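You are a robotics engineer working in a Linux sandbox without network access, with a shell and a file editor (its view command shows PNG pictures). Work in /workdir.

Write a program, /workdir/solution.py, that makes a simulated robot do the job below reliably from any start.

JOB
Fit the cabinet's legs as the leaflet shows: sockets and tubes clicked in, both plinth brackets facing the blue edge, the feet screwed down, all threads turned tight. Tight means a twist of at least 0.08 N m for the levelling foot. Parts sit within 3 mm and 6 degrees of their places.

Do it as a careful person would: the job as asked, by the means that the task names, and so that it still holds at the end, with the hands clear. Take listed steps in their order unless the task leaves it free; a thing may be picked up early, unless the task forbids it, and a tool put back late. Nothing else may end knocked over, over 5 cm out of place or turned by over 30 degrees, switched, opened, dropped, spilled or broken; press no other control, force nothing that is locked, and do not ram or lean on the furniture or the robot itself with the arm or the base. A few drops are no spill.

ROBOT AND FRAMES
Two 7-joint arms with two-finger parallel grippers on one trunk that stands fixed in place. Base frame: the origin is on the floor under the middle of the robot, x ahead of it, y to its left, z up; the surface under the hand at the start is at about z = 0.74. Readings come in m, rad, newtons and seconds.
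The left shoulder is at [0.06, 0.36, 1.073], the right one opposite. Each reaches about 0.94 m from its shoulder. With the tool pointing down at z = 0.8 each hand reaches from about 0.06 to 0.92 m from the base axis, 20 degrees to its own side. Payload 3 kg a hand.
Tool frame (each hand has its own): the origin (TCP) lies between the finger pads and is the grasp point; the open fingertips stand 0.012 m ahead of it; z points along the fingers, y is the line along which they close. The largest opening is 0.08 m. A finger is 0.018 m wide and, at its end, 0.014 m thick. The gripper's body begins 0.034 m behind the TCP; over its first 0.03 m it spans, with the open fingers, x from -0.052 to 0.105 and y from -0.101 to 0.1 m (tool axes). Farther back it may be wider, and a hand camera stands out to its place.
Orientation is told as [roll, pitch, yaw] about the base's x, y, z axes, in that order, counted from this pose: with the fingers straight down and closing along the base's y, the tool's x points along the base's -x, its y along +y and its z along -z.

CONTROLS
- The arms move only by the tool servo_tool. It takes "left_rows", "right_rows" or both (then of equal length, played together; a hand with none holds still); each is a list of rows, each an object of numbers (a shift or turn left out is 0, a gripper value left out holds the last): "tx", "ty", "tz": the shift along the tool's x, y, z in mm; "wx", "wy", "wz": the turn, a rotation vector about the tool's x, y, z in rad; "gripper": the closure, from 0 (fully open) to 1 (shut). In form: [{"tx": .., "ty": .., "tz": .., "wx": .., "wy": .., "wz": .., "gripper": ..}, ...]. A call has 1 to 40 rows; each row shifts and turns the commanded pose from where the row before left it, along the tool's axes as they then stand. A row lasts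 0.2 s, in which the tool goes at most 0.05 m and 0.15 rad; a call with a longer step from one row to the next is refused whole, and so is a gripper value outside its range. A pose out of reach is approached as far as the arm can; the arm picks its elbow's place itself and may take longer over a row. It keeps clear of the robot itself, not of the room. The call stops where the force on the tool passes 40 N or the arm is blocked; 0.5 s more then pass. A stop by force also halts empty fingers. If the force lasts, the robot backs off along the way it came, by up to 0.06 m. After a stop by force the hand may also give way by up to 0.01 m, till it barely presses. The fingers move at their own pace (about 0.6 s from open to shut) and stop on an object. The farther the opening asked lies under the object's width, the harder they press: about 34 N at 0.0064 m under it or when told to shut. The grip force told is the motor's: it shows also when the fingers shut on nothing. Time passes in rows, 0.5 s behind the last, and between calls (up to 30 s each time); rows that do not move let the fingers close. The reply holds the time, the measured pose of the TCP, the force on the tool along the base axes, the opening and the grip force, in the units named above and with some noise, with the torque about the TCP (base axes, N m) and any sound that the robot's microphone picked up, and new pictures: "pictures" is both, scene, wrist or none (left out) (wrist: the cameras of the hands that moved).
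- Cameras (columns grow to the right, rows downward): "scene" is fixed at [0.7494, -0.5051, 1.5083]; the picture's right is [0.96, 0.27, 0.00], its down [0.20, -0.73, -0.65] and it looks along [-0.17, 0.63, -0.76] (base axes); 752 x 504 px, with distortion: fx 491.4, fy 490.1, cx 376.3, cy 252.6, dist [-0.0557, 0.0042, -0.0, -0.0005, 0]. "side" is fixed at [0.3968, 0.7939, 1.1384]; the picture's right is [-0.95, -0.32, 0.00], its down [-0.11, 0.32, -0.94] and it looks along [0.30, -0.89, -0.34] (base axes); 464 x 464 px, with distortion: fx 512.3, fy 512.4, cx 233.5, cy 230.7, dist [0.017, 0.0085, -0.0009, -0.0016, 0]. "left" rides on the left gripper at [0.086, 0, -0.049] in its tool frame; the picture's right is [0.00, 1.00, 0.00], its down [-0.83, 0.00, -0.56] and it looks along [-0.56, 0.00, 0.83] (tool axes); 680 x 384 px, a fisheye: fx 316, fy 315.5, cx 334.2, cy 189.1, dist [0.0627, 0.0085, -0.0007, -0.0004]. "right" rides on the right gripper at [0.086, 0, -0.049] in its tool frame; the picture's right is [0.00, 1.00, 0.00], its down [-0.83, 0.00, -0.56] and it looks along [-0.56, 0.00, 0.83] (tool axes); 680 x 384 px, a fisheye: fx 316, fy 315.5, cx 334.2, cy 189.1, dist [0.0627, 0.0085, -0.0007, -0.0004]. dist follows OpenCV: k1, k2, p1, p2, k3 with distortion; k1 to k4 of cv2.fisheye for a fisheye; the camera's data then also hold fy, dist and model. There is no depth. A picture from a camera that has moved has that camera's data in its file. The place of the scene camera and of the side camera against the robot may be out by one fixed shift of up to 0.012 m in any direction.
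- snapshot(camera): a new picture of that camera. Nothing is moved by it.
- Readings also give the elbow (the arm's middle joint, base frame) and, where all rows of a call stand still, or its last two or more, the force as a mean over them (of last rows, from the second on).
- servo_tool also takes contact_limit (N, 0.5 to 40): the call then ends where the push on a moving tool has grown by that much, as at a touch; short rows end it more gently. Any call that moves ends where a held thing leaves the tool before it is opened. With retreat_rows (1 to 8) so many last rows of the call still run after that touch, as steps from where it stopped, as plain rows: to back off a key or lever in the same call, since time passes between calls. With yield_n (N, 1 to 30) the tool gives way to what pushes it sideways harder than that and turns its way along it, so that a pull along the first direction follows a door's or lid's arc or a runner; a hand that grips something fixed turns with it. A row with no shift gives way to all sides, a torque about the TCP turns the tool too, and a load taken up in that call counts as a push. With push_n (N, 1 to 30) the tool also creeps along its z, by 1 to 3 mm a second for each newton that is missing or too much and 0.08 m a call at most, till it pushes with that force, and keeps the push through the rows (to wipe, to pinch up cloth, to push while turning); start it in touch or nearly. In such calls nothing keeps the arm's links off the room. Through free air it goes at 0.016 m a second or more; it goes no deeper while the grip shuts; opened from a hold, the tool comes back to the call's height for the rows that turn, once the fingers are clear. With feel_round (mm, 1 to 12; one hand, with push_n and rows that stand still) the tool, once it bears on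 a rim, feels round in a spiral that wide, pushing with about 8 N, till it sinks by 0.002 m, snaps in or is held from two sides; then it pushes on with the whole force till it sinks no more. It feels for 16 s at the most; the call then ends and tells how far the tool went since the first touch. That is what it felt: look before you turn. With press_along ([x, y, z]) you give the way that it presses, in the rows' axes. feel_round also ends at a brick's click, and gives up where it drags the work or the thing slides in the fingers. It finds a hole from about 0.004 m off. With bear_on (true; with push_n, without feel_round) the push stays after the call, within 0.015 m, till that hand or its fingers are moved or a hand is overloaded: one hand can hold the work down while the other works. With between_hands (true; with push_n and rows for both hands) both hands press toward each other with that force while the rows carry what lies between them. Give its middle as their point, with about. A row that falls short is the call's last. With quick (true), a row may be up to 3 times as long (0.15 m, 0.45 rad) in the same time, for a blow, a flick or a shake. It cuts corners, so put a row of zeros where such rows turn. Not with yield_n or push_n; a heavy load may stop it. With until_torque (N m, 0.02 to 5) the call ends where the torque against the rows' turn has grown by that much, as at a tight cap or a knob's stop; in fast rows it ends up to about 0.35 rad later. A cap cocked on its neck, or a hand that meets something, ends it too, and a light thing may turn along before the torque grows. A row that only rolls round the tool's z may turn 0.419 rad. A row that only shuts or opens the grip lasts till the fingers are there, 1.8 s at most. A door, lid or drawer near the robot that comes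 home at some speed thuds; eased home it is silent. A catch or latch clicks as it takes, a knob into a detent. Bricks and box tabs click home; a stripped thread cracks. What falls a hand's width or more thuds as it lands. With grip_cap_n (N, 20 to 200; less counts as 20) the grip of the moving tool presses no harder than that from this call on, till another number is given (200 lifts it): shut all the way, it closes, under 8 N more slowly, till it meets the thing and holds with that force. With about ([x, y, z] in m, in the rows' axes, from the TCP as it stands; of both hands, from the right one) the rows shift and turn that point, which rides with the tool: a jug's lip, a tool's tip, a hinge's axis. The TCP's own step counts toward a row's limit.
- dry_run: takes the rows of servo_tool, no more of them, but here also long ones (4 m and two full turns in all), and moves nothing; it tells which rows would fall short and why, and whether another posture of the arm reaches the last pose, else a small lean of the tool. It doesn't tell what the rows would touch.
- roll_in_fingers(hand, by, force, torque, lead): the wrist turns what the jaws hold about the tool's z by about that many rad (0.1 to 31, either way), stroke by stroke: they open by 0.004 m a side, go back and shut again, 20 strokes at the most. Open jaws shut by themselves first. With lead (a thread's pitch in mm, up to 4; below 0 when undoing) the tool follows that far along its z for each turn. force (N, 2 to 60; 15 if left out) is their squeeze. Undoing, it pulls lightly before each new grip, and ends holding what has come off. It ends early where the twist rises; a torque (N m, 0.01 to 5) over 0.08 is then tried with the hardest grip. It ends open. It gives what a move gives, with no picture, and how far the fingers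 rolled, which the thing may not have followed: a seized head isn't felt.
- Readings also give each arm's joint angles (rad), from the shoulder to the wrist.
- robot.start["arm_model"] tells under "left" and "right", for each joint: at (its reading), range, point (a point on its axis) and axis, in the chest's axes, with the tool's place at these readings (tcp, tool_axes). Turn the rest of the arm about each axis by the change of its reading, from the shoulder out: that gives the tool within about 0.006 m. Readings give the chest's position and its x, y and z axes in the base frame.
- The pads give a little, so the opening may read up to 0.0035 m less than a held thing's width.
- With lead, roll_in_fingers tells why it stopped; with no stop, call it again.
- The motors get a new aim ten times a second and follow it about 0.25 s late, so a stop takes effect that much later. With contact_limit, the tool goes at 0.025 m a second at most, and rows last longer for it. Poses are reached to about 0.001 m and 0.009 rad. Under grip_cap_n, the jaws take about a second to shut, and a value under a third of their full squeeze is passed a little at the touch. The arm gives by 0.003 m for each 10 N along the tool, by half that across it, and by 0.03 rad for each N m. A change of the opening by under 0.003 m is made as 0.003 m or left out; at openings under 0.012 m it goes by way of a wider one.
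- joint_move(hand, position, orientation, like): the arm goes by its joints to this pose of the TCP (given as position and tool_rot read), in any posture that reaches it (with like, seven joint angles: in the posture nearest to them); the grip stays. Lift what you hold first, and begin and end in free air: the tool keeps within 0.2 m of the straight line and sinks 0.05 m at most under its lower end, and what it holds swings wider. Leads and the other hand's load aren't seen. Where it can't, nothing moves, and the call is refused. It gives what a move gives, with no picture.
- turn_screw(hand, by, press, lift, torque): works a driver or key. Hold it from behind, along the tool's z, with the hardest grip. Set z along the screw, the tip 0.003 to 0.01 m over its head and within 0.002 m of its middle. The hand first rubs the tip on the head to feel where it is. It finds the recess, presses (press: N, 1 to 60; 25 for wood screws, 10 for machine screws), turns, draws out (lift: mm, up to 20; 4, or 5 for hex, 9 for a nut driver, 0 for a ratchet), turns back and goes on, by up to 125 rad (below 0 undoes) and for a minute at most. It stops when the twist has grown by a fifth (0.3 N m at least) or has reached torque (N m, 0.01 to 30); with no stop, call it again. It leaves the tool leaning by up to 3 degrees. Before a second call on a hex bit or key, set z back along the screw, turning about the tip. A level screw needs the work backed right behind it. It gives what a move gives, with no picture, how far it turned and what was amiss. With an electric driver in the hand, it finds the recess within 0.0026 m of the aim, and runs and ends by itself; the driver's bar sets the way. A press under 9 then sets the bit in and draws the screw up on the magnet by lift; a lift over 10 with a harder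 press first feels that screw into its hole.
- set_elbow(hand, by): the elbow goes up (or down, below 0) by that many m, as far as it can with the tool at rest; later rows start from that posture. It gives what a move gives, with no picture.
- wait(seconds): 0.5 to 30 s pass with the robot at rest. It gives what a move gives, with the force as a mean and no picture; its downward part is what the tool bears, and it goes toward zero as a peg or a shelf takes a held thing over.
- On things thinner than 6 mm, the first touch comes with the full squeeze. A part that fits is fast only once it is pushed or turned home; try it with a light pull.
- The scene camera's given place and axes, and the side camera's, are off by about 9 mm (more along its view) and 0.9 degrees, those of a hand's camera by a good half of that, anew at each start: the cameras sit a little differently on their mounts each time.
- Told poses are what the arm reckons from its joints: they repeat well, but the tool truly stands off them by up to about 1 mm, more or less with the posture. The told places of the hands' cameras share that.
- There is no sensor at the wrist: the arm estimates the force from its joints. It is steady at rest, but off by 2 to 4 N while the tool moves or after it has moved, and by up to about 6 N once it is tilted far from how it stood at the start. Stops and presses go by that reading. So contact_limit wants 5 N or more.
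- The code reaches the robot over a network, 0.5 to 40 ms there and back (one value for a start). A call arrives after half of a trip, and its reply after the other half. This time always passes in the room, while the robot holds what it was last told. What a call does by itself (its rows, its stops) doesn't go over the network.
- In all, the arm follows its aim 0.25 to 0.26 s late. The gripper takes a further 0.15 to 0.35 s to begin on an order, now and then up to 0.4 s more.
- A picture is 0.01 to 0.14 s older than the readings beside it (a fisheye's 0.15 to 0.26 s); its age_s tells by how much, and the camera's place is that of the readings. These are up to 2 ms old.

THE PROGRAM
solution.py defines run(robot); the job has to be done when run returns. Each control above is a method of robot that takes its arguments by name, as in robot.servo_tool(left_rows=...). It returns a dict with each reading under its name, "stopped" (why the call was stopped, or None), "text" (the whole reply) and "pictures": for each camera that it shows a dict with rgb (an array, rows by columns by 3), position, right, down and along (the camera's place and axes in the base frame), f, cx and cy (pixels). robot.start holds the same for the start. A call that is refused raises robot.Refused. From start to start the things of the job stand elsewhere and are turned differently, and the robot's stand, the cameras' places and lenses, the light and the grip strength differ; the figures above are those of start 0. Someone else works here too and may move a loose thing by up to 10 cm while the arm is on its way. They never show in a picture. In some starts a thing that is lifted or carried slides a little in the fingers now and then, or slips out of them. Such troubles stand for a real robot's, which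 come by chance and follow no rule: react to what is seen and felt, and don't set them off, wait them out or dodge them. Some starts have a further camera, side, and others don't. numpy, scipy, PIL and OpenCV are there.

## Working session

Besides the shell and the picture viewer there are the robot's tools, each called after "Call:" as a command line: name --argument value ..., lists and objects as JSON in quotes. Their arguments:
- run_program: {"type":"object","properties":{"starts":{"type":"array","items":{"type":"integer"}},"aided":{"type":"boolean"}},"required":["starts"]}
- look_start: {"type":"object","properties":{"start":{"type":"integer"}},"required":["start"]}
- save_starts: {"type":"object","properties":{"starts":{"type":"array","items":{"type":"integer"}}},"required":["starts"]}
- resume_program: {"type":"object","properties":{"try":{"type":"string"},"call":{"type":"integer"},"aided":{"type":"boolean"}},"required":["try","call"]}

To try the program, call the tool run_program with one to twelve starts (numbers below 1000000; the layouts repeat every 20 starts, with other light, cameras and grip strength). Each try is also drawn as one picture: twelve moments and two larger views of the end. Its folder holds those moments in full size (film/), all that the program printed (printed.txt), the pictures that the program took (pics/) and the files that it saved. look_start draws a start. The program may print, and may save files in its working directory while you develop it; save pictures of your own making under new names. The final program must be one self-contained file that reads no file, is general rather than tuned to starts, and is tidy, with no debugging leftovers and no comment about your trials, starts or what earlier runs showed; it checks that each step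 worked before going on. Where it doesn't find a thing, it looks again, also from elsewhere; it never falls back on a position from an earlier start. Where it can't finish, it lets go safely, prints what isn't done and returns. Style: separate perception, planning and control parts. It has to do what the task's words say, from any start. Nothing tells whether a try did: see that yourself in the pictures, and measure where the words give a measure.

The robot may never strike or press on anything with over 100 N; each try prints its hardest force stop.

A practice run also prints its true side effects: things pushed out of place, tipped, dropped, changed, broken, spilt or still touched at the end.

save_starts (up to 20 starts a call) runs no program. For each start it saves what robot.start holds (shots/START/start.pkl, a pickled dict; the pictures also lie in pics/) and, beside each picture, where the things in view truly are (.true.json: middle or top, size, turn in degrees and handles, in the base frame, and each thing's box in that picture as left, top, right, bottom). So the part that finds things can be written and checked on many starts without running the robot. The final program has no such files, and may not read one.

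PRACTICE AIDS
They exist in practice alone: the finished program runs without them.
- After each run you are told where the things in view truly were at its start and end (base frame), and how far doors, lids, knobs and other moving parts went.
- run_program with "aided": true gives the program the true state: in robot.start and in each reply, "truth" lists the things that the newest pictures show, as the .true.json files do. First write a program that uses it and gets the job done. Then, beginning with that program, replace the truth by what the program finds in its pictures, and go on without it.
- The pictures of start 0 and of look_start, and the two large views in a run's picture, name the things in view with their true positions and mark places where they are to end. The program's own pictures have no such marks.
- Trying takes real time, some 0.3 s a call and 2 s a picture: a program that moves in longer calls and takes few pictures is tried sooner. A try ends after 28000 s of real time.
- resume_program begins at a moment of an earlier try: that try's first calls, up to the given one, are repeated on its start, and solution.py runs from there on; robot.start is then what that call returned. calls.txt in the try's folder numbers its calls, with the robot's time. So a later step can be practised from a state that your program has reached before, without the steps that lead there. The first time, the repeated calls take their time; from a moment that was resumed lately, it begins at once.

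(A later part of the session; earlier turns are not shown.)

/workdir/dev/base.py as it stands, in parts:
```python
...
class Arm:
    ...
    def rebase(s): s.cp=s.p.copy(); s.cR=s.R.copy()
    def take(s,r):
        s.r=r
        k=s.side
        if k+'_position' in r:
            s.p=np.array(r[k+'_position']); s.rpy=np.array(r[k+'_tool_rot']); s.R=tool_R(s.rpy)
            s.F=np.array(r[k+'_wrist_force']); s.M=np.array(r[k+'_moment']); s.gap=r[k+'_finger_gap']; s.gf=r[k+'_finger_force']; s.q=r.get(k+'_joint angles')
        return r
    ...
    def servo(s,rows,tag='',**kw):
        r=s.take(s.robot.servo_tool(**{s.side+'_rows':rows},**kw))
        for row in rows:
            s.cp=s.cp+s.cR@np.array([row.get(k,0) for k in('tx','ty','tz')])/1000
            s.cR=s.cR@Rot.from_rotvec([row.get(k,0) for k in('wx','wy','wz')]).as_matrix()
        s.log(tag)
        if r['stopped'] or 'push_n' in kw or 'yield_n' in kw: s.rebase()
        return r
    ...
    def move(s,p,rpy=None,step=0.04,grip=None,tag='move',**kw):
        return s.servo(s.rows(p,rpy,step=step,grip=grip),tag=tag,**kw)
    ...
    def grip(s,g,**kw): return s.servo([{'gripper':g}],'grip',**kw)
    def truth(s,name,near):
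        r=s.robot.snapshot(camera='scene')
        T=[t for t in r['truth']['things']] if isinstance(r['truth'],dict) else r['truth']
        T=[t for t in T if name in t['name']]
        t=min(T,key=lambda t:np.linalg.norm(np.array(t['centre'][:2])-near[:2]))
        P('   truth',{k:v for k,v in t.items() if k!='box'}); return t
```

```bash
cd /workdir; for d in runs/009*; do echo "## $d"; grep -h SNAP $d/log.txt | tr '\n' ';'; echo; grep -E "MOVED|SLID" $d/log.txt; grep -E "^enter" $d/log.txt | grep -vE "g=[0-9./]+ *$" | cut -c1-200; done
```

```text
## runs/009_start1
SNAP socket 19.0 18.9;SNAP socket 18.0 16.7;NOSNAP socket;SNAP socket 20.4 21.4;NOSNAP tube;NOSNAP tube;NOSNAP tube;SNAP tube 29.6 2.0;
SEEN ([0.737, 0.249, 0.809], -93.0, 31) MOVED
HELD lift tube [ 1.4  1.  -0.8] -91.0 27 0.0298 SLID
HELD over tube [ 1.8  1.  -0. ] -91.0 27 0.0298 SLID
enter  l 79.0 p=[755.8 149.4 821.3] e=[ 0.5 -0.6  9.3] r=[ 0.014 -0.002 -0.005] F=[-0.2 -3.3  0.3] Mz=-0.19 g=40.0/47.8 stopped in row 6 (left hand): the force on the tool changed by as much as was as
enter  l 118.8 p=[575.1 150.4 811.1] e=[ 0.3  1.3 -0.9] r=[0.004 0.008 0.002] F=[-1.7 -1.5  1.2] Mz=0.02 g=40.0/48.2  ['stops so far: 3, the hardest at 46 N']
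enter  l 145.5 p=[754.9 150.5 863.6] e=[ 0.   0.5 -0.4] r=[0.004 0.007 0.002] F=[-1.4 -2.3  2.4] Mz=0.03 g=29.8/48.0  ['stops so far: 3, the hardest at 46 N']
enter  l 182.7 p=[575.1 150.4 879.4] e=[ 0.5 -0.3 15.4] r=[0.003 0.005 0.003] F=[-0.8 -2.9  1. ] Mz=-0.07 g=31.9/47.8 stopped in row 11 (left hand): the force on the tool changed by as much as was ask
enter  r 218.9 p=[755.1 -50.8 875.1] e=[-0.1 -0.9 11.1] r=[0. 0. 0.] F=[-2.5 -1.1  2.1] Mz=0.02 g=31.9/48.0 stopped in row 11 (right hand): the force on the tool changed by as much as was asked; the c
enter  r 256.1 p=[574.7 -49.5 865.8] e=[-0.   0.4  1.8] r=[0.007 0.003 0.   ] F=[-2.2 -0.6  0.4] Mz=0.11 g=31.9/48.5  ['stops so far: 7, the hardest at 46 N']
enter  r 284.6 p=[575.  -50.  850.2] e=[ 0.   0.6 -0.8] r=[0.    0.    0.002] F=[-1.3 -0.6 -0.7] Mz=0.05 g=38.7/47.8  ['stops so far: 8, the hardest at 46 N']
enter  l 307.8 p=[574.3 149.9 852.8] e=[-1.1  0.1  1.8] r=[0.   0.01 0.  ] F=[-2.1 -2.3  0.1] Mz=-0.06 g=38.7/47.9  ['stops so far: 8, the hardest at 46 N']
enter  l 326.0 p=[753.6 149.4 927.5] e=[-1.2 -0.3 -2.5] r=[0.002 0.01  0.   ] F=[-5.8 -2.6 -0.2] Mz=-0.1 g=56.1/47.6  ['stops so far: 8, the hardest at 46 N']
enter  r 348.6 p=[575.2 150.3 928.9] e=[ 0.3  0.3 -1.1] r=[ 0.    -0.004  0.002] F=[ 0.7 -1.1  0.4] Mz=0.17 g=56.1/47.8  ['stops so far: 8, the hardest at 46 N']
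enter  r 365.3 p=[755.5 -50.1 929.3] e=[-0.2 -0.7 -0.7] r=[-0.002  0.     0.002] F=[-1.4  0.2  1.7] Mz=0.16 g=56.1/48.6  ['stops so far: 8, the hardest at 46 N']
enter  r 381.4 p=[575.3 -50.  929.4] e=[ 0.2 -0.1 -0.6] r=[-0.002  0.     0.002] F=[0.3 0.8 0.7] Mz=0.12 g=56.1/47.9  ['stops so far: 8, the hardest at 46 N']
## runs/009_start2
SNAP socket 29.4 9.8;SNAP socket 23.8 25.6;SNAP socket 16.8 21.2;SNAP socket 22.7 20.4;SNAP tube 21.0 23.1;SNAP tube 30.0 31.9;SNAP tube 18.5 24.4;
SEEN ([0.788, 0.264, 0.774], 59.0, 90) MOVED
HELD lift tube [   0.2    0.6 -168.6] 59.0 90 0.0 SLID
HELD lift bracket [ -32.3   58.4 -147.8] -99.0 0 0.0 SLID
SEEN ([0.793, 0.315, 0.77], -91.0, 0) MOVED
enter  l 76.5 p=[755.6 149.2 822.2] e=[ 0.3 -0.5 10.2] r=[ 0.004 -0.005  0.   ] F=[-2.7 -0.8  2.3] Mz=-0.18 g=40.0/40.3 stopped in row 6 (left hand): the force on the tool changed by as much as was as
enter  l 240.1 p=[574.8 149.3 851.8] e=[-0.3 -0.8  0.8] r=[-0.005  0.004  0.   ] F=[-0.2  0.6  3.2] Mz=0.06 g=39.0/40.1  ['stops so far: 1, the hardest at 40 N']
enter  l 258.0 p=[754.4 149.4 926.8] e=[-0.8 -0.  -3.2] r=[-0.004  0.004  0.   ] F=[0.  0.6 2.1] Mz=0.03 g=56.0/39.7  ['stops so far: 1, the hardest at 40 N']
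enter  r 278.2 p=[575.4 150.  929.9] e=[ 0.6  0.4 -0.1] r=[-0.003  0.002  0.   ] F=[0.  0.3 1.1] Mz=-0.02 g=56.0/39.6  ['stops so far: 1, the hardest at 40 N']
enter  r 295.0 p=[755.1 -50.3 928.6] e=[-0.  -0.5 -1.4] r=[-0.003  0.     0.   ] F=[0.7 1.  0.7] Mz=0.13 g=55.3/37.8  ['stops so far: 1, the hardest at 40 N']
enter  r 311.2 p=[575.6 -50.3 929. ] e=[ 0.7 -0.  -1. ] r=[-0.003  0.002 -0.002] F=[-0.8  1.5  0.3] Mz=-0.11 g=55.3/38.9  ['stops so far: 1, the hardest at 40 N']
## runs/009_start3
SNAP socket 25.3 23.2;SNAP socket 17.5 16.7;SNAP socket 22.8 23.5;SNAP socket 16.5 16.7;NOSNAP tube;SNAP tube 16.5 20.7;SNAP tube 27.0 33.5;
SEEN ([0.785, 0.268, 0.774], 67.0, 90) MOVED
HELD lift tube [ -70.    85.2 -135.3] -90.0 0 0.0 SLID
SEEN ([0.791, 0.314, 0.77], -93.0, 0) MOVED
HELD lift bracket [   0.8   -0.6 -147.8] -93.0 0 0.0 SLID
enter  l 140.0 p=[575.5 149.8 881.9] e=[ 0.6 -0.2 17.9] r=[ 0.     0.    -0.002] F=[ 0.8 -0.4  1.5] Mz=0.2 g=31.8/43.7 stopped in row 10 (left hand): the force on the tool changed by as much as was as
enter  r 179.5 p=[755.8 -50.1 863.7] e=[ 0.6 -0.  -0.3] r=[ 0.    -0.003 -0.003] F=[ 1.1 -1.2  0.6] Mz=0.1 g=31.8/43.8  ['stops so far: 2, the hardest at 48 N']
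enter  r 204.3 p=[575.3 -49.7 863.6] e=[ 0.5  0.3 -0.4] r=[-0.003 -0.005  0.   ] F=[-0.6 -0.9  0.5] Mz=-0.04 g=31.8/44.2  ['stops so far: 2, the hardest at 48 N']
enter  r 230.2 p=[575.8 -50.1 850.2] e=[ 0.7 -0.2 -0.8] r=[-0.005 -0.004  0.   ] F=[ 2.1 -0.5 -0.4] Mz=0.02 g=39.2/43.6  ['stops so far: 2, the hardest at 48 N']
enter  l 264.1 p=[755.4 150.2 930.2] e=[0.5 0.2 0.2] r=[0.    0.004 0.002] F=[ 0.  -0.7  1.5] Mz=0.15 g=55.5/43.4  ['stops so far: 3, the hardest at 48 N']
enter  r 284.3 p=[575.1 149.5 927.8] e=[-0.9 -0.5 -2.2] r=[-0.002  0.002  0.   ] F=[-0.6 -0.9  0. ] Mz=0.06 g=55.9/44.1  ['stops so far: 3, the hardest at 48 N']
enter  r 300.9 p=[755.7 -50.5 927.7] e=[ 0.3 -0.4 -2.3] r=[-0.007  0.     0.   ] F=[-0.1 -0.6 -0.5] Mz=-0.06 g=55.9/44.2  ['stops so far: 3, the hardest at 48 N']
enter  r 316.9 p=[575.  -50.5 928.3] e=[-0.1 -0.6 -1.7] r=[-0.003  0.002  0.004] F=[1.8 0.8 1.4] Mz=0.1 g=55.9/44.0  ['stops so far: 3, the hardest at 48 N']
## runs/009_start4
SNAP socket 16.7 18.4;SNAP socket 12.0 11.0;NOSNAP socket;SNAP socket 16.8 17.8;SNAP tube 24.7 30.6;SNAP tube 18.4 20.3;SNAP tube 23.9 29.2;
SEEN ([0.783, 0.265, 0.774], -113.0, 90) MOVED
HELD lift tube [-1.00e-01  1.00e-01 -1.69e+02] -113.0 90 0.0 SLID
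HELD lift bracket [   1.     1.5 -147.6] -91.0 0 0.0 SLID
enter  l 75.8 p=[756.6 149.7 822.2] e=[ 1.3 -0.2 10.2] r=[ 0.016 -0.003  0.   ] F=[ 0.9 -0.3  1.4] Mz=-0.08 g=40.0/37.4 stopped in row 6 (left hand): the force on the tool changed by as much as was as
enter  l 111.9 p=[574.3 150.5 812.5] e=[-1.   0.8  0.5] r=[0.004 0.005 0.002] F=[ 0.7  0.9 -0.8] Mz=-0.12 g=40.0/36.9  ['stops so far: 2, the hardest at 45 N']
enter  l 148.2 p=[574.2 150.7 865.3] e=[-0.6  0.8  1.3] r=[0.004 0.005 0.002] F=[0.8 1.  1.2] Mz=-0.03 g=31.9/37.4  ['stops so far: 2, the hardest at 45 N']
enter  r 177.6 p=[755.6 -49.8 864.6] e=[0.7 0.6 0.6] r=[ 0.    -0.003  0.   ] F=[ 0.2  0.6 -0.9] Mz=0.09 g=31.9/37.2  ['stops so far: 2, the hardest at 45 N']
enter  r 203.8 p=[575.4 -50.  863.3] e=[ 0.5  0.4 -0.7] r=[ 0.    -0.002  0.   ] F=[-0.3  1.   0.8] Mz=0.02 g=31.9/36.9  ['stops so far: 2, the hardest at 45 N']
enter  r 229.7 p=[575.7 -50.3 850.7] e=[ 1.   0.1 -0.3] r=[ 0.002 -0.005  0.002] F=[3.1 1.  2.8] Mz=0.12 g=38.9/36.8  ['stops so far: 2, the hardest at 45 N']
enter  l 262.5 p=[754.3 150.4 930.7] e=[-0.1  0.3  0.7] r=[0.005 0.003 0.001] F=[ 0.6 -0.4 -0.6] Mz=-0.03 g=56.1/37.0  ['stops so far: 3, the hardest at 45 N']
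enter  r 283.7 p=[574.7 149.8 929.6] e=[-0.9  0.1 -0.4] r=[ 0.    -0.002  0.002] F=[-0.2  0.6  1.2] Mz=0.17 g=56.1/37.3  ['stops so far: 3, the hardest at 45 N']
enter  r 300.1 p=[755.  -50.  929.3] e=[-0.6  0.3 -0.7] r=[-0.002 -0.002  0.004] F=[ 0.4  0.1 -0.2] Mz=0.05 g=56.1/36.9  ['stops so far: 3, the hardest at 45 N']
enter  r 315.9 p=[574.6 -49.4 929.3] e=[-0.8  0.9 -0.7] r=[-0.002 -0.002  0.004] F=[ 0.4 -0.4 -0.3] Mz=-0.07 g=56.1/36.9  ['stops so far: 3, the hardest at 45 N']
## runs/009_start5
SNAP socket 17.9 18.6;SNAP socket 19.3 21.6;SNAP socket 17.2 19.9;SNAP socket 14.2 12.6;SNAP tube 21.5 24.6;SNAP tube 20.1 22.9;SNAP tube 20.1 23.8;
SEEN ([0.78, 0.255, 0.774], -112.0, 90) MOVED
HELD lift tube [   0.5    0.6 -168.9] -112.0 90 0.0 SLID
SEEN ([0.79, 0.313, 0.77], -94.0, 0) MOVED
HELD lift foot [-1.200e+00 -1.000e-01 -1.583e+02] -87.0 1 0.04 SLID
enter  r 171.9 p=[755.6 -50.2 882.5] e=[ 0.7 -0.4 18.5] r=[0. 0. 0.] F=[-0.2 -0.1 -0.3] Mz=-0.09 g=31.9/41.4 stopped in row 11 (right hand): the force on the tool changed by as much as was asked; the 
## runs/009_start6
SNAP socket 23.8 23.3;SNAP socket 22.7 22.6;SNAP socket 21.3 22.5;SNAP tube 22.3 26.5;NOSNAP tube;
HELD lift socket [  0.    0.7 -76.3] -90.0 0 0.03 SLID
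SEEN ([0.783, 0.257, 0.774], -118.0, 90) MOVED
HELD lift tube [ 6.000e-01  1.000e-01 -1.685e+02] -118.0 90 0.0 SLID
HELD lift tube [  0.    0.5 -97.1] -90.0 0 0.0 SLID
SEEN ([0.792, 0.316, 0.77], -93.0, 0) MOVED
HELD lift foot [   0.5    0.3 -157.1] -95.0 0 0.0 SLID
HELD lift foot [   2.4   24.5 -157.6] -71.0 68 0.0227 SLID
enter  l 61.5 p=[755.8 149.4 820.6] e=[ 0.5 -0.7  8.6] r=[ 0.007  0.    -0.002] F=[-1.7  0.1 -0.4] Mz=-0.02 g=40.0/38.9 stopped in row 6 (left hand): the force on the tool changed by as much as was as
enter  r 169.2 p=[575.8 -49.4 883.2] e=[ 0.9  1.  19.2] r=[ 0.     0.002 -0.003] F=[-0.5  1.1 -1.6] Mz=0.08 g=31.9/38.7 stopped in row 11 (right hand): the force on the tool changed by as much as was 
enter  r 204.5 p=[575.5 -49.1 904.1] e=[ 0.3  1.2 53.1] r=[ 0.003  0.002 -0.001] F=[-0.4 -0.6  0.6] Mz=-0.13 g=39.2/38.9 stopped in row 4 (right hand): the force on the tool changed by as much as was 
enter  l 227.4 p=[575.  150.4 850.7] e=[-0.5  0.4 -0.3] r=[ 0.     0.    -0.002] F=[-1.3  0.6  1.8] Mz=-0.09 g=38.9/39.3  ['stops so far: 2, the hardest at 45 N']
enter  r 265.1 p=[574.3 150.6 929.9] e=[-1.5  0.8 -0.1] r=[0.002 0.005 0.002] F=[0.2 1.1 0.9] Mz=0.08 g=56.0/38.9  ['stops so far: 2, the hardest at 45 N']
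enter  r 282.0 p=[754.6 -50.1 929.1] e=[-0.5  0.4 -0.9] r=[0.004 0.005 0.002] F=[0.5 1.4 0.1] Mz=0.12 g=56.0/39.0  ['stops so far: 2, the hardest at 45 N']
## runs/009_start7
SNAP socket 21.0 23.3;SNAP socket 14.3 14.2;NOSNAP socket;SNAP socket 20.6 17.8;SNAP tube 14.0 19.2;SNAP tube 1.7 5.5;SNAP tube 18.1 26.4;
SEEN ([0.779, 0.251, 0.774], -120.0, 90) MOVED
HELD lift tube [   0.4   -0.2 -168.5] -120.0 90 0.0 SLID
HELD lift bracket [ -62.1   -8.9 -147.6] -89.0 0 0.0 SLID
enter  l 77.8 p=[756.4 148.9 821.4] e=[ 1.1 -0.8  9.4] r=[0.012 0.002 0.002] F=[ 1.8 -0.8  1.5] Mz=-0.04 g=40.0/39.9 stopped in row 6 (left hand): the force on the tool changed by as much as was asked
enter  l 115.9 p=[574.5 149.8 811.7] e=[-0.9 -0.3 -0.3] r=[0.005 0.005 0.   ] F=[0.6 1.2 1.2] Mz=0.07 g=40.0/39.7  ['stops so far: 2, the hardest at 45 N']
enter  l 153.2 p=[575.2 150.  863.8] e=[ 0.4 -0.1 -0.2] r=[0.003 0.003 0.002] F=[1.3 0.3 0. ] Mz=-0.01 g=31.9/39.9  ['stops so far: 2, the hardest at 45 N']
enter  r 184.1 p=[755.5 -50.8 884.7] e=[ 0.5 -0.2 20.7] r=[-0.002  0.002  0.   ] F=[-0.4 -0.1 -2. ] Mz=-0.25 g=31.9/39.9 stopped in row 10 (right hand): the force on the tool changed by as much as was
enter  r 214.2 p=[575.6 -50.  864.6] e=[0.6 0.4 0.6] r=[0.    0.002 0.   ] F=[-0.7 -0.9 -0.2] Mz=0.07 g=31.9/39.7  ['stops so far: 2, the hardest at 45 N']
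enter  l 254.6 p=[575.7 149.8 850.7] e=[ 0.8 -0.5 -0.3] r=[0.004 0.    0.002] F=[ 2.2 -0.6  0. ] Mz=-0.07 g=38.9/39.8  ['stops so far: 2, the hardest at 45 N']
enter  l 272.8 p=[754.8 149.6 929.8] e=[-0.3  0.  -0.2] r=[0.004 0.    0.   ] F=[ 1.7  0.4 -0.1] Mz=-0.06 g=55.7/38.2  ['stops so far: 2, the hardest at 45 N']
enter  r 293.4 p=[575.4 149.5 929.2] e=[ 0.5 -0.7 -0.8] r=[ 0.    -0.002  0.   ] F=[-0.2 -0.2  0.5] Mz=0.1 g=56.0/40.2  ['stops so far: 2, the hardest at 45 N']
enter  r 310.4 p=[755.2 -50.  929.3] e=[ 0.3 -0.1 -0.7] r=[ 0.    -0.002  0.   ] F=[-0.7  0.8  1.1] Mz=-0.04 g=56.0/40.1  ['stops so far: 2, the hardest at 45 N']
enter  r 327.0 p=[574.9 -50.  928.9] e=[-0.2 -0.1 -1.1] r=[ 0.    -0.002  0.002] F=[-0.8  0.3  0.1] Mz=0.01 g=56.0/39.9  ['stops so far: 2, the hardest at 45 N']
## runs/009_start8
SNAP socket 15.8 16.4;SNAP socket 20.8 20.8;SNAP socket 18.7 19.9;SNAP socket 21.6 20.1;SNAP tube 21.1 23.3;SNAP tube 18.0 22.5;SNAP tube 22.3 23.6;
SEEN ([0.78, 0.257, 0.774], -116.0, 90) MOVED
HELD lift tube [   0.8   -0.4 -169.2] -116.0 90 0.0 SLID
SEEN ([0.791, 0.314, 0.77], -93.0, 0) MOVED
enter  r 167.8 p=[756.1 -49.9 884.7] e=[ 1.2  0.5 20.7] r=[-0.002  0.002  0.   ] F=[ 1.4 -0.5 -0.5] Mz=0.06 g=32.0/41.1 stopped in row 11 (right hand): the force on the tool changed by as much as was 
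```

```bash
cd /workdir/runs; f(){ awk -v n=$2 '/=====/{k++} k==n' 009_start$1/log.txt | sed -E 's/ +/ /g; s/r=\[[^]]*\]//; s/Mz=[-0-9.]+//; s/\[.stops so far[^]]*\]//' | cut -c1-210 | sed -n "$3"; }; echo 6/1; f 6 1 '5,8p'; echo 6/6; f 6 6 '5,8p'; echo 6/11;  f 6 11 '5,8p'; echo 6/12; f 6 12 '5,8p'; echo 5/11; f 5 11 '5,8p'; echo 3/10; f 3 10 '5,8p'; echo 2/9; f 2 9 '2,7p'; echo 6/3; f 6 3 '7,14p'; echo 1/7;  f 1 7 '11,40p' | tail -12; ls 009_start8/pics | grep left.png | head -12 | tr '\n' ' '
```

```text
6/1
move r 9.5 p=[540.3 263.4 794.2] e=[0.3 0.4 1.2]  F=[ 1.3 0.6 -0.1]  g=64.1/0.0 
grip r 11.1 p=[540.5 262.7 792.7] e=[ 0.5 -0.3 -0.3]  F=[ 1.5 -0.2 0.1]  g=40.0/39.4 
lift r 12.3 p=[541. 262.3 869.3] e=[ 1. -0.7 -0.7]  F=[ 0.7 0.8 -1.3]  g=30.0/0.2 stopped in row 4 (right hand): the held thing left the tool; the commanded pose is now the measured one ['stopped in row 4 (righ
HELD lift socket [ 0. 0.7 -76.3] -90.0 0 0.03 SLID
6/6
move l 118.7 p=[715.3 352.3 835.1] e=[ 0.3 -0.7 0.1]  F=[0.9 0. 1.5]  g=55.4/0.1 
grip l 120.0 p=[715.1 352.3 834.7] e=[ 0.1 -0.7 -0.3]  F=[0.9 0.5 0.9]  g=31.9/38.5 
lift l 121.1 p=[715. 352.5 932.1] e=[ 0. -0.5 -37.9]  F=[-1.1 -0.7 1.8]  g=0.0/25.8 stopped in row 4 (left hand): the held thing left the tool; the commanded pose is now the measured one ['stopped in row 4 (lef
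HELD lift tube [ 0. 0.5 -97.1] -90.0 0 0.0 SLID
6/11
move l 235.7 p=[ 541.8 -163.9 845.1] e=[ 1.8 -0.9 18.1]  F=[ 0.4 -1.3 32.5]  g=79.8/0.1 ['heard: snap', 'stops so far: 2, the hardest at 45 N']
grip l 241.2 p=[ 542.3 -164.7 844.6] e=[ 2.3 -1.7 17.6]  F=[-1. 1.5 30.8]  g=40.6/38.8 
lift l 243.3 p=[ 539.5 -162.3 984.1] e=[-0.5 0.7 -0.9]  F=[-0.7 -0.5 0.5]  g=0.0/28.8 
HELD lift foot [ 0.5 0.3 -157.1] -95.0 0 0.0 SLID
6/12
move r 255.8 p=[ 629.2 -161.1 827.3] e=[-0.8 0.9 0.3]  F=[-0.4 0.9 0.5]  g=80.1/0.1 
grip r 257.6 p=[ 629.2 -161.3 826.8] e=[-0.8 0.7 -0.2]  F=[-0.3 1. -0.4]  g=56.0/39.6 
lift r 259.8 p=[ 630.5 -161.5 984.6] e=[ 0.5 0.5 -0.4]  F=[ 0.6 0.5 -0.6]  g=56.0/39.0 
HELD lift foot [0.5 0.5 0.4] -90.0 0 0.056 
5/11
move l 261.7 p=[ 540.1 -163.2 827. ] e=[ 0.1 -0.2 -0. ]  F=[ 0.2 -0.7 1.1]  g=80.0/0.0 
grip l 263.5 p=[ 540.4 -163.1 827.2] e=[ 0.4 -0.1 0.2]  F=[ 0.1 -0.1 0.9]  g=55.9/41.3 
lift l 265.6 p=[ 540.2 -162.9 985.3] e=[0.2 0.1 0.3]  F=[0.2 0.2 0.2]  g=40.0/0.0 stopped in row 8 (left hand): the held thing left the tool; the commanded pose is now the measured one ['heard: thud', 'stopped 
HELD lift foot [-1.200e+00 -1.000e-01 -1.583e+02] -87.0 1 0.04 SLID
3/10
move l 243.0 p=[793.7 314.3 801. ] e=[-0.3 0.3 19. ]  F=[-0.5 -0.4 3.1]  g=55.9/0.2 stopped in row 7 (left hand): the force on the tool passed its limit at 40 N (the readings are from after the stop); the comma
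grip l 245.3 p=[793.6 314.3 800.9] e=[-0.1 0. -0.1]  F=[ 0.2 -0.6 0.4]  g=0.0/22.9 
lift l 247.2 p=[793.2 314.6 929.8] e=[-0.8 0.6 -0.2]  F=[-0.7 -1.5 0.1]  g=0.0/22.3 
HELD lift bracket [ 0.8 -0.6 -147.8] -93.0 0 0.0 SLID
2/9
look r 213.4 p=[ 789.7 -208.1 971.3] e=[-0.3 -0.1 1.3]  F=[-0.9 0.6 0.2]  g=56.0/0.1 
SEEN ([0.788, -0.208, 0.77], -90.0, 0) 
move r 214.2 p=[ 791. -208.6 970.2] e=[ 0. -0.6 0.2]  F=[-1.1 0.9 0.3]  g=56.0/0.0 
move r 216.3 p=[ 791.8 -208.5 785.5] e=[ 0.8 -0.5 3.5]  F=[-0.2 0.5 0.3]  g=56.0/0.1 stopped in row 7 (right hand): the force on the tool passed its limit at 40 N (the readings are from after the stop); the com
grip r 217.7 p=[ 791.8 -208.5 785.4] e=[ 0. 0. -0.1]  F=[ 0. 0.6 -0.1]  g=0.0/29.7 
lift r 219.6 p=[ 791.3 -207.4 929.8] e=[ 0.3 0.6 -0.2]  F=[ 0.1 0.9 -0.4]  g=0.0/29.7 
6/3
lift l 56.2 p=[630.4 353.3 870.1] e=[0.4 0.3 0.1]  F=[-1.2 -0.3 2. ]  g=40.0/39.0 
HELD lift socket [0.6 0.7 0.9] -90.0 0 0.04 
look l 58.4 p=[754.6 149.8 870. ] e=[-0.4 -0.2 0. ]  F=[-1. 1.1 0.1]  g=40.0/39.4 
HELD over socket [0.4 0.2 1. ] -90.0 0 0.04 
enter l 61.5 p=[755.8 149.4 820.6] e=[ 0.5 -0.7 8.6]  F=[-1.7 0.1 -0.4]  g=40.0/38.9 stopped in row 6 (left hand): the force on the tool changed by as much as was asked; the commanded pose now lies on the row's
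press l 62.5 p=[755.2 149.6 818.2] e=[-0.6 0.2 0.1]  F=[-2. 0. -0.4]  g=40.0/39.7 
press l 63.4 p=[754.9 149.8 815. ] e=[-0.9 0.4 -0.6]  F=[-1. -0.7 0.6]  g=40.0/39.0 
press l 64.3 p=[754.9 149.9 813.1] e=[-0.9 0.4 -0. ]  F=[-0.8 0.2 0.7]  g=40.0/39.4 
1/7
press r 228.4 p=[759.3 -49.4 871.3] e=[ 4.2 1.4 21.2]  F=[-1.2 -0.7 30.1]  g=31.9/48.2 
press r 229.3 p=[759.7 -49.1 870.7] e=[ 4.6 1.7 23.1]  F=[-0.9 -1.2 31.8]  g=31.9/47.9 
press r 230.3 p=[760.5 -49. 869.5] e=[ 5.4 1.8 24.4]  F=[ 0.9 0.8 35.1]  g=31.9/47.6 
hard r 231.4 p=[760.5 -48.6 868.9] e=[ 5.4 2.2 25.8]  F=[-0.6 -0.6 36.5]  g=31.9/48.1 
hard r 232.3 p=[761.3 -48. 868. ] e=[ 6.2 2.8 30.9]  F=[-6. 0.3 3.3]  g=31.9/47.7 stopped in row 2 (right hand): the force on the tool passed its limit at 45 N (the readings are from after the stop); the comman
push r 233.9 p=[761.9 -47.6 868. ] e=[0.6 0.4 0. ]  F=[-13. -3. 29.2]  g=31.9/47.8 
hard r 234.8 p=[763.3 -47.4 867.7] e=[1.1 0.3 9.7]  F=[-7.1 -1.7 3.1]  g=31.9/48.3 stopped in row 2 (right hand): the force on the tool passed its limit at 45 N (the readings are from after the stop); the comma
push r 236.3 p=[764. -47.1 867.7] e=[0.7 0.3 0. ]  F=[-15.8 -5.6 29.3]  g=31.9/48.3 
NOSNAP tube
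grip r 238.7 p=[763.6 -47.3 867.8] e=[-0.4 -0.2 0.1]  F=[-0.9 0. -1.3]  g=56.1/0.1 
up r 240.7 p=[764.9 -47.8 971.7] e=[ 0.9 -0.7 -18.3]  F=[-1.9 -1.9 0.3]  g=56.1/0.1 
END ([0.756, -0.05, 0.832], -90.0, 0)
000_left.png 030_left.png 035_left.png 036_left.png 052_left.png 054_left.png 059_left.png 060_left.png 076_left.png 078_left.png 083_left.png 084_left.png 
```

```bash
cd /workdir/runs; f(){ awk -v n=$2 '/=====/{k++} k==n' 009_start$1/log.txt | sed -E 's/ +/ /g; s/Mz=[-0-9.]+//; s/\[.stops so far[^]]*\]//; s/stopped in row/ROW/' | cut -c1-165 | sed -n "$3"; }; echo 6/13; f 6 13 '5,8p'; echo 7/9; f 7 9 '5,6p';  echo 1/7;  f 1 7 '11,19p'; echo 8/7; f 8 7 '11,17p'; echo 6/8;  f 6 8 '11,22p' | cut -c1-110; grep -c "left the tool" 009*/log.txt | tr '\n' ' '; for s in 1 2 3 4 5 6 7 8; do grep HELD 009_start$s/log.txt | grep -v SLID | python3 -c "
import sys,re
v=[[float(x) for x in re.search(r'\[(.*)\]',l).group(1).split()]+[float(l.split(']')[1].split()[1])] for l in sys.stdin]
import numpy as np; print(np.abs(v).max(0),end=' ')"; done
```

```text
6/13
move r 272.9 p=[ 629.9 -251.9 826.7] e=[-0.1 0.1 -0.3] r=[0.002 0.007 0. ] F=[ 0. -0.5 0.6]  g=80.1/0.0 
grip r 275.0 p=[ 630. -251.7 826.7] e=[ 0. 0.3 -0.3] r=[0.002 0.005 0.002] F=[-0.1 0. 0.6]  g=56.0/38.9 
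lift r 277.1 p=[ 630.3 -251.9 984.8] e=[ 0.3 0.1 -0.2] r=[0.002 0.005 0.002] F=[ 0.1 1.3 -1. ]  g=56.0/38.6 
HELD lift foot [-0.3 0.9 0.2] -90.0 0 0.056 
7/9
move r 229.7 p=[ 791.3 -207.4 782.6] e=[0.3 0.6 0.6] r=[-0.002 -0.005 0. ] F=[-0.4 0.3 0.4]  g=56.0/0.0 
grip r 231.0 p=[ 791.4 -207.6 782.1] e=[0.4 0.4 0.1] r=[-0.002 -0.005 0. ] F=[ 0. -0.1 -0.2]  g=0.0/30.6 
1/7
enter r 218.9 p=[755.1 -50.8 875.1] e=[-0.1 -0.9 11.1] r=[0. 0. 0.] F=[-2.5 -1.1 2.1]  g=31.9/48.0 ROW 11 (right hand): the force on the tool changed by as much as w
press r 219.8 p=[755.2 -50.7 875. ] e=[0.1 0.1 2.4] r=[-0.002 0.002 0. ] F=[-2.9 -1.4 5. ]  g=31.9/47.5 
press r 220.8 p=[755.4 -50.6 874.9] e=[0.3 0.2 4.8] r=[-0.004 0.002 -0.002] F=[-4. -1.9 9.5]  g=31.9/48.2 
press r 221.7 p=[755.7 -50.3 874.6] e=[0.6 0.5 7. ] r=[-0.006 0.004 -0.002] F=[-4.9 -2.3 12.4]  g=31.9/47.8 
press r 222.7 p=[756.1 -50.2 874.4] e=[1. 0.6 9.3] r=[-0.007 0.005 -0.002] F=[-5.7 -2.7 15. ]  g=31.9/47.7 
press r 223.6 p=[756.6 -50.1 874.2] e=[ 1.5 0.7 11.6] r=[-0.007 0. -0.002] F=[-4.4 -2.1 18.3]  g=31.9/48.0 
press r 224.6 p=[757.1 -50. 873.8] e=[ 2. 0.8 13.7] r=[-0.007 0. -0.002] F=[-4. -1.9 20.7]  g=31.9/47.7 
press r 225.5 p=[757.7 -50. 873.4] e=[ 2.6 0.8 15.8] r=[-0.007 -0.003 -0.002] F=[-4.1 -2.7 23.1]  g=31.9/47.9 
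press r 226.5 p=[758. -49.9 873. ] e=[ 2.9 0.9 17.9] r=[-0.005 -0.005 -0.002] F=[-2.9 -2.5 25.9]  g=31.9/47.5 
8/7
enter r 167.8 p=[756.1 -49.9 884.7] e=[ 1.2 0.5 20.7] r=[-0.002 0.002 0. ] F=[ 1.4 -0.5 -0.5]  g=32.0/41.1 ROW 11 (right hand): the force on the tool changed by as m
press r 168.7 p=[756.2 -49.8 884.6] e=[0.1 0.1 2.4] r=[-0.002 0.002 0. ] F=[ 1.1 -0.5 2.6]  g=32.0/40.9 
press r 169.7 p=[756.4 -49.7 884.5] e=[0.3 0.2 4.8] r=[-0.004 0.003 0. ] F=[ 0.3 -0.9 7.2]  g=32.0/40.8 
press r 170.6 p=[756.4 -49.4 884.4] e=[0.3 0.5 7.2] r=[-0.007 0.002 0. ] F=[ 0.7 -2.1 10.1]  g=32.0/40.8 
press r 171.5 p=[756.5 -49.7 884.2] e=[0.4 0.2 9.5] r=[-0.004 0.002 0. ] F=[ 0.7 -1.1 12.4]  g=32.0/40.4 
press r 172.4 p=[756. -49.5 871.6] e=[-0.1 0.4 -0.6] r=[ 0.002 -0.007 0. ] F=[ 3.3 -0.1 -1.9]  g=32.0/40.9 
press r 173.3 p=[756.1 -49.5 869.5] e=[ 0. 0.4 -0.2] r=[ 0. -0.002 0. ] F=[ 2.4 0.2 -0.5]  g=32.0/41.4 
6/8
enter r 169.2 p=[575.8 -49.4 883.2] e=[ 0.9 1. 19.2] r=[ 0. 0.002 -0.003] F=[-0.5 1.1 -1.6]  g=31.9/38.7 ROW 1
press r 170.1 p=[575.4 -49.6 883.1] e=[-0.4 -0.2 2.4] r=[ 0.002 0. -0.003] F=[0.1 0.5 2.3]  g=31.9/38.9 
press r 171.0 p=[575.1 -49.8 878.3] e=[-0.7 -0.4 0.1] r=[ 0. 0.002 -0.003] F=[ 1.3 0.5 -1. ]  g=31.9/39.6 
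press r 171.9 p=[575.4 -49.8 876.1] e=[-0.4 -0.4 0.4] r=[ 0. 0.002 -0.003] F=[ 1.3 0.5 -0.8]  g=31.9/39.2 
press r 172.9 p=[575.5 -50.1 873.7] e=[-0.3 -0.7 0.5] r=[ 0. 0.002 -0.003] F=[ 1.4 -0.6 0.7]  g=31.9/39.0 
press r 173.8 p=[575.8 -50. 873.7] e=[ 0. -0.6 3. ] r=[ 0. 0.003 -0.003] F=[ 0.7 -1.3 4.6]  g=31.9/38.4 
press r 174.7 p=[576.1 -49.8 873.3] e=[ 0.3 -0.4 5.1] r=[ 0. 0.007 -0.003] F=[-0.7 -2.6 10.5]  g=31.9/38.5 
press r 175.6 p=[576.1 -50. 873.1] e=[ 0.3 -0.6 7.4] r=[ 0.002 0.005 -0.003] F=[-0.6 -2.9 14. ]  g=31.9/38.7 
press r 176.6 p=[576.7 -49.9 872.8] e=[ 0.9 -0.5 9.6] r=[ 0.004 0.005 -0.003] F=[-0.9 -2.9 17.3]  g=31.9/38.7 
press r 177.5 p=[578.1 -49.7 872.5] e=[ 2.3 -0.3 11.8] r=[ 0.004 0.002 -0.004] F=[ 0.1 -4. 20.7]  g=31.9/38.7 
press r 178.4 p=[579. -49.7 871.8] e=[ 3.2 -0.3 13.6] r=[ 0.004 0. -0.004] F=[ 0.4 -3.9 23.1]  g=31.9/38.7 
press r 179.3 p=[579.3 -49.9 871.4] e=[ 3.6 -0.5 15.7] r=[ 0.007 -0.005 -0.005] F=[ 2.1 -3.8 26.8]  g=31.9/38.
009_start1/log.txt:0 009_start2/log.txt:0 009_start3/log.txt:0 009_start4/log.txt:0 009_start5/log.txt:1 009_start6/log.txt:3 009_start7/log.txt:0 009_start8/log.txt:0 [1.7 0.9 1.3 0. ] [2.  1.3 1.6 0. ] [1.2 0.8 1.6 1. ] [1.4 0.8 1.1 0. ] [1.2 1.1 1.2 0. ] [0.9 0.9 1.  0. ] [1.2 0.9 1.9 0. ] [1.6 1.2 1.3 0. ] 
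```

```bash
cd /workdir; cat dev/base.py > solution.py; cat >> solution.py <<'E'
def S(*a):
    with open('sum.txt','a') as f: print(*a,file=f)
def extra(r): return {k:v for k,v in r.items() if not k.startswith(('left','right','chest','text','truth','pictures')) and k!='t' and v}
def hover(A,p):
    A.move([*A.cp[:2],p[2]],step=0.02); 
    if np.linalg.norm(A.p-A.cp)>0.0012: A.rebase()
    A.servo(A.rows(p,[0,0,0])+[{}])
    A.servo(A.rows(A.cp+np.r_[(p-A.p)[:2],0])+[{}])
def run(robot):
    L=Arm(robot,'left');R=Arm(robot,'right'); Z=[0,0,0]; A=L
    twist=robot.start['left_position'][1]>0.25
    R.move([0.45,-0.45,1.08],Z)
    S(robot.dry_run(left_rows=[{'tx':-600}])); S(robot.dry_run(left_rows=[{'tx':-20,'wz':-3.0}])); S(robot.dry_run(left_rows=[{'tx':-20,'wz':1.0}]))
    H=np.array([.575,.15])
    for name,src,zg,zr,dep,op in(('socket',(.54,.263),.795,.811,.004,.2),('tube',(.715,.263),.838,.891,.026,.3),('bracket',(.7908,.308),.780,.903,.03,.3),('foot',(.54,-.163),.827,.950,.02,0)):
        yaw=[0,0,0]
        A.move([*A.cp[:2],0.99]); A.move([*src,0.99],Z,grip=op); A.move([*src,zg+.03]); A.move([*src,zg],step=0.01); A.grip(1.0); A.move([*src,zr+.03]); A.move([*H,zr+.03])
        for off in((0,0),(1,0),(0,1),(-1,0),(0,-1.5),(1.5,0),(0,2),(-2,0),(0,-3)):
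            if name=='bracket' and off[0] in(1.5,-2): continue
            t=H+np.array(off)/1000
            hover(A,np.array([*t,zr+.003])); p0=A.p.copy()
            n=int((dep+.003)/.002)
            rows=[{'tz':(dep+.003)*1000/n,'wz':(0.05 if i<n/2 else -0.05)*twist} for i in range(n)]
            r=A.servo(rows,contact_limit=6)
            S(name,'tw',twist,'off',np.round((p0[:2]-H)*1e3,1),'depth %.1f'%((zr-A.p[2])*1e3),'end',np.round((A.p[:2]-H)*1e3,1),'F',A.F,'STOP' if r['stopped'] else '')
        hover(A,np.array([*(H+[.002,.002]),zr+.002]))
        r=A.servo([{}]*3,push_n=8,feel_round=4)
        S(name,'feel','depth %.1f'%((zr-A.p[2])*1e3),np.round((A.p[:2]-H)*1e3,1),A.F,extra(r))
        if name in('socket','tube'):
            if name=='tube': A.grip(0.5); A.grip(1.0)
            r=A.servo([{}]*10,push_n=30); S('push',A.F,extra(r))
        A.grip(op); t=A.truth(name,H); S(t['centre'],t['yaw'],t['tilt'])
        A.move([*A.cp[:2],0.99]); A.rebase()
    A.move([*H,0.928],step=0.02)
    for tq,by in((0.15,25),(0.3,1),(0.5,1),(0.8,1),(1.2,1),(2,1)):
        r=A.take(robot.roll_in_fingers(hand='left',by=by,force=15,torque=tq,lead=4)); t=A.truth('foot',H); b=A.truth('bracket',H)
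        S('roll',tq,r['t'],extra(r),A.p,t['centre'],t['yaw'],b['yaw'])
E
```

```text
(no output)
```

Call:
run_program --starts '[0,8]' --aided true

```text
start 0: the program ran to its end; ended at 397 s after 219 calls; force stops 0; side effects: none; picture: runs/010_start0/film.png
truly, at the start (base frame, m): plinth bracket middle [0.788, 0.308, 0.77], turned -90.0 degrees; plinth bracket middle [0.788, -0.208, 0.77], turned -90.0 degrees; leg socket middle [0.54, 0.263, 0.783], turned -90.0 degrees; leg socket middle [0.63, 0.263, 0.783], turned -90.0 degrees; leg socket middle [0.54, 0.353, 0.783], turned -90.0 degrees; leg socket middle [0.63, 0.353, 0.783], turned -90.0 degrees; leg tube middle [0.715, 0.263, 0.808], turned -90.0 degrees; leg tube middle [0.715, 0.353, 0.808], turned -90.0 degrees; leg tube middle [0.715, -0.163, 0.808], turned -90.0 degrees; leg tube middle [0.715, -0.253, 0.808], turned -90.0 degrees; levelling foot middle [0.54, -0.163, 0.796], turned -90.0 degrees; levelling foot middle [0.63, -0.163, 0.796], turned -90.0 degrees; levelling foot middle [0.54, -0.253, 0.796], turned -90.0 degrees; levelling foot middle [0.63, -0.253, 0.796], turned -90.0 degrees; cabinet floor panel middle [0.665, 0.05, 0.767], turned -90.0 degrees; cabinet legs board middle [0.66, 0.05, 0.76], turned -90.0 degrees
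truly, at the end (base frame, m): plinth bracket middle [0.572, 0.151, 0.823], turned -89.0 degrees; plinth bracket middle [0.787, -0.207, 0.77], turned -90.0 degrees; leg socket middle [0.575, 0.151, 0.788], turned -90.0 degrees; leg socket middle [0.629, 0.264, 0.783], turned -90.0 degrees; leg socket middle [0.539, 0.354, 0.783], turned -90.0 degrees; leg socket middle [0.629, 0.354, 0.783], turned -90.0 degrees; leg tube middle [0.575, 0.151, 0.831], turned -90.0 degrees; leg tube middle [0.714, 0.354, 0.808], turned -90.0 degrees; leg tube middle [0.714, -0.162, 0.808], turned -90.0 degrees; leg tube middle [0.714, -0.252, 0.808], turned -90.0 degrees; levelling foot middle [0.575, 0.151, 0.885], turned -95.0 degrees; levelling foot middle [0.629, -0.162, 0.796], turned -90.0 degrees; levelling foot middle [0.539, -0.252, 0.796], turned -90.0 degrees; levelling foot middle [0.629, -0.252, 0.796], turned -90.0 degrees; cabinet floor panel middle [0.664, 0.051, 0.767], turned -90.0 degrees; cabinet legs board middle [0.659, 0.051, 0.76], turned -90.0 degrees

start 8: the program ran to its end; ended at 418 s after 219 calls; force stops 0; side effects: none; picture: runs/010_start8/film.png
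truly, at the start (base frame, m): plinth bracket middle [0.788, 0.308, 0.77], turned -90.0 degrees; plinth bracket middle [0.788, -0.208, 0.77], turned -90.0 degrees; leg socket middle [0.54, 0.263, 0.783], turned -90.0 degrees; leg socket middle [0.63, 0.263, 0.783], turned -90.0 degrees; leg socket middle [0.54, 0.353, 0.783], turned -90.0 degrees; leg socket middle [0.63, 0.353, 0.783], turned -90.0 degrees; leg tube middle [0.715, 0.263, 0.808], turned -90.0 degrees; leg tube middle [0.715, 0.353, 0.808], turned -90.0 degrees; leg tube middle [0.715, -0.163, 0.808], turned -90.0 degrees; leg tube middle [0.715, -0.253, 0.808], turned -90.0 degrees; levelling foot middle [0.54, -0.163, 0.796], turned -90.0 degrees; levelling foot middle [0.63, -0.163, 0.796], turned -90.0 degrees; levelling foot middle [0.54, -0.253, 0.796], turned -90.0 degrees; levelling foot middle [0.63, -0.253, 0.796], turned -90.0 degrees; cabinet floor panel middle [0.665, 0.05, 0.767], turned -90.0 degrees; cabinet legs board middle [0.66, 0.05, 0.76], turned -90.0 degrees
truly, at the end (base frame, m): plinth bracket middle [0.573, 0.155, 0.831], turned -88.0 degrees; plinth bracket middle [0.788, -0.208, 0.77], turned -90.0 degrees; leg socket middle [0.575, 0.157, 0.796], turned -90.0 degrees; leg socket middle [0.63, 0.263, 0.783], turned -90.0 degrees; leg socket middle [0.54, 0.353, 0.783], turned -90.0 degrees; leg socket middle [0.63, 0.353, 0.783], turned -90.0 degrees; leg tube middle [0.575, 0.156, 0.84], turned -89.0 degrees; leg tube middle [0.715, 0.353, 0.808], turned -90.0 degrees; leg tube middle [0.715, -0.163, 0.808], turned -90.0 degrees; leg tube middle [0.715, -0.253, 0.808], turned -90.0 degrees; levelling foot middle [0.575, 0.154, 0.893], turned -88.0 degrees; levelling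 foot middle [0.63, -0.163, 0.796], turned -90.0 degrees; levelling foot middle [0.54, -0.253, 0.796], turned -90.0 degrees; levelling foot middle [0.63, -0.253, 0.796], turned -90.0 degrees; cabinet floor panel middle [0.665, 0.057, 0.772], turned -90.0 degrees; cabinet legs board middle [0.66, 0.05, 0.76], turned -90.0 degrees
```

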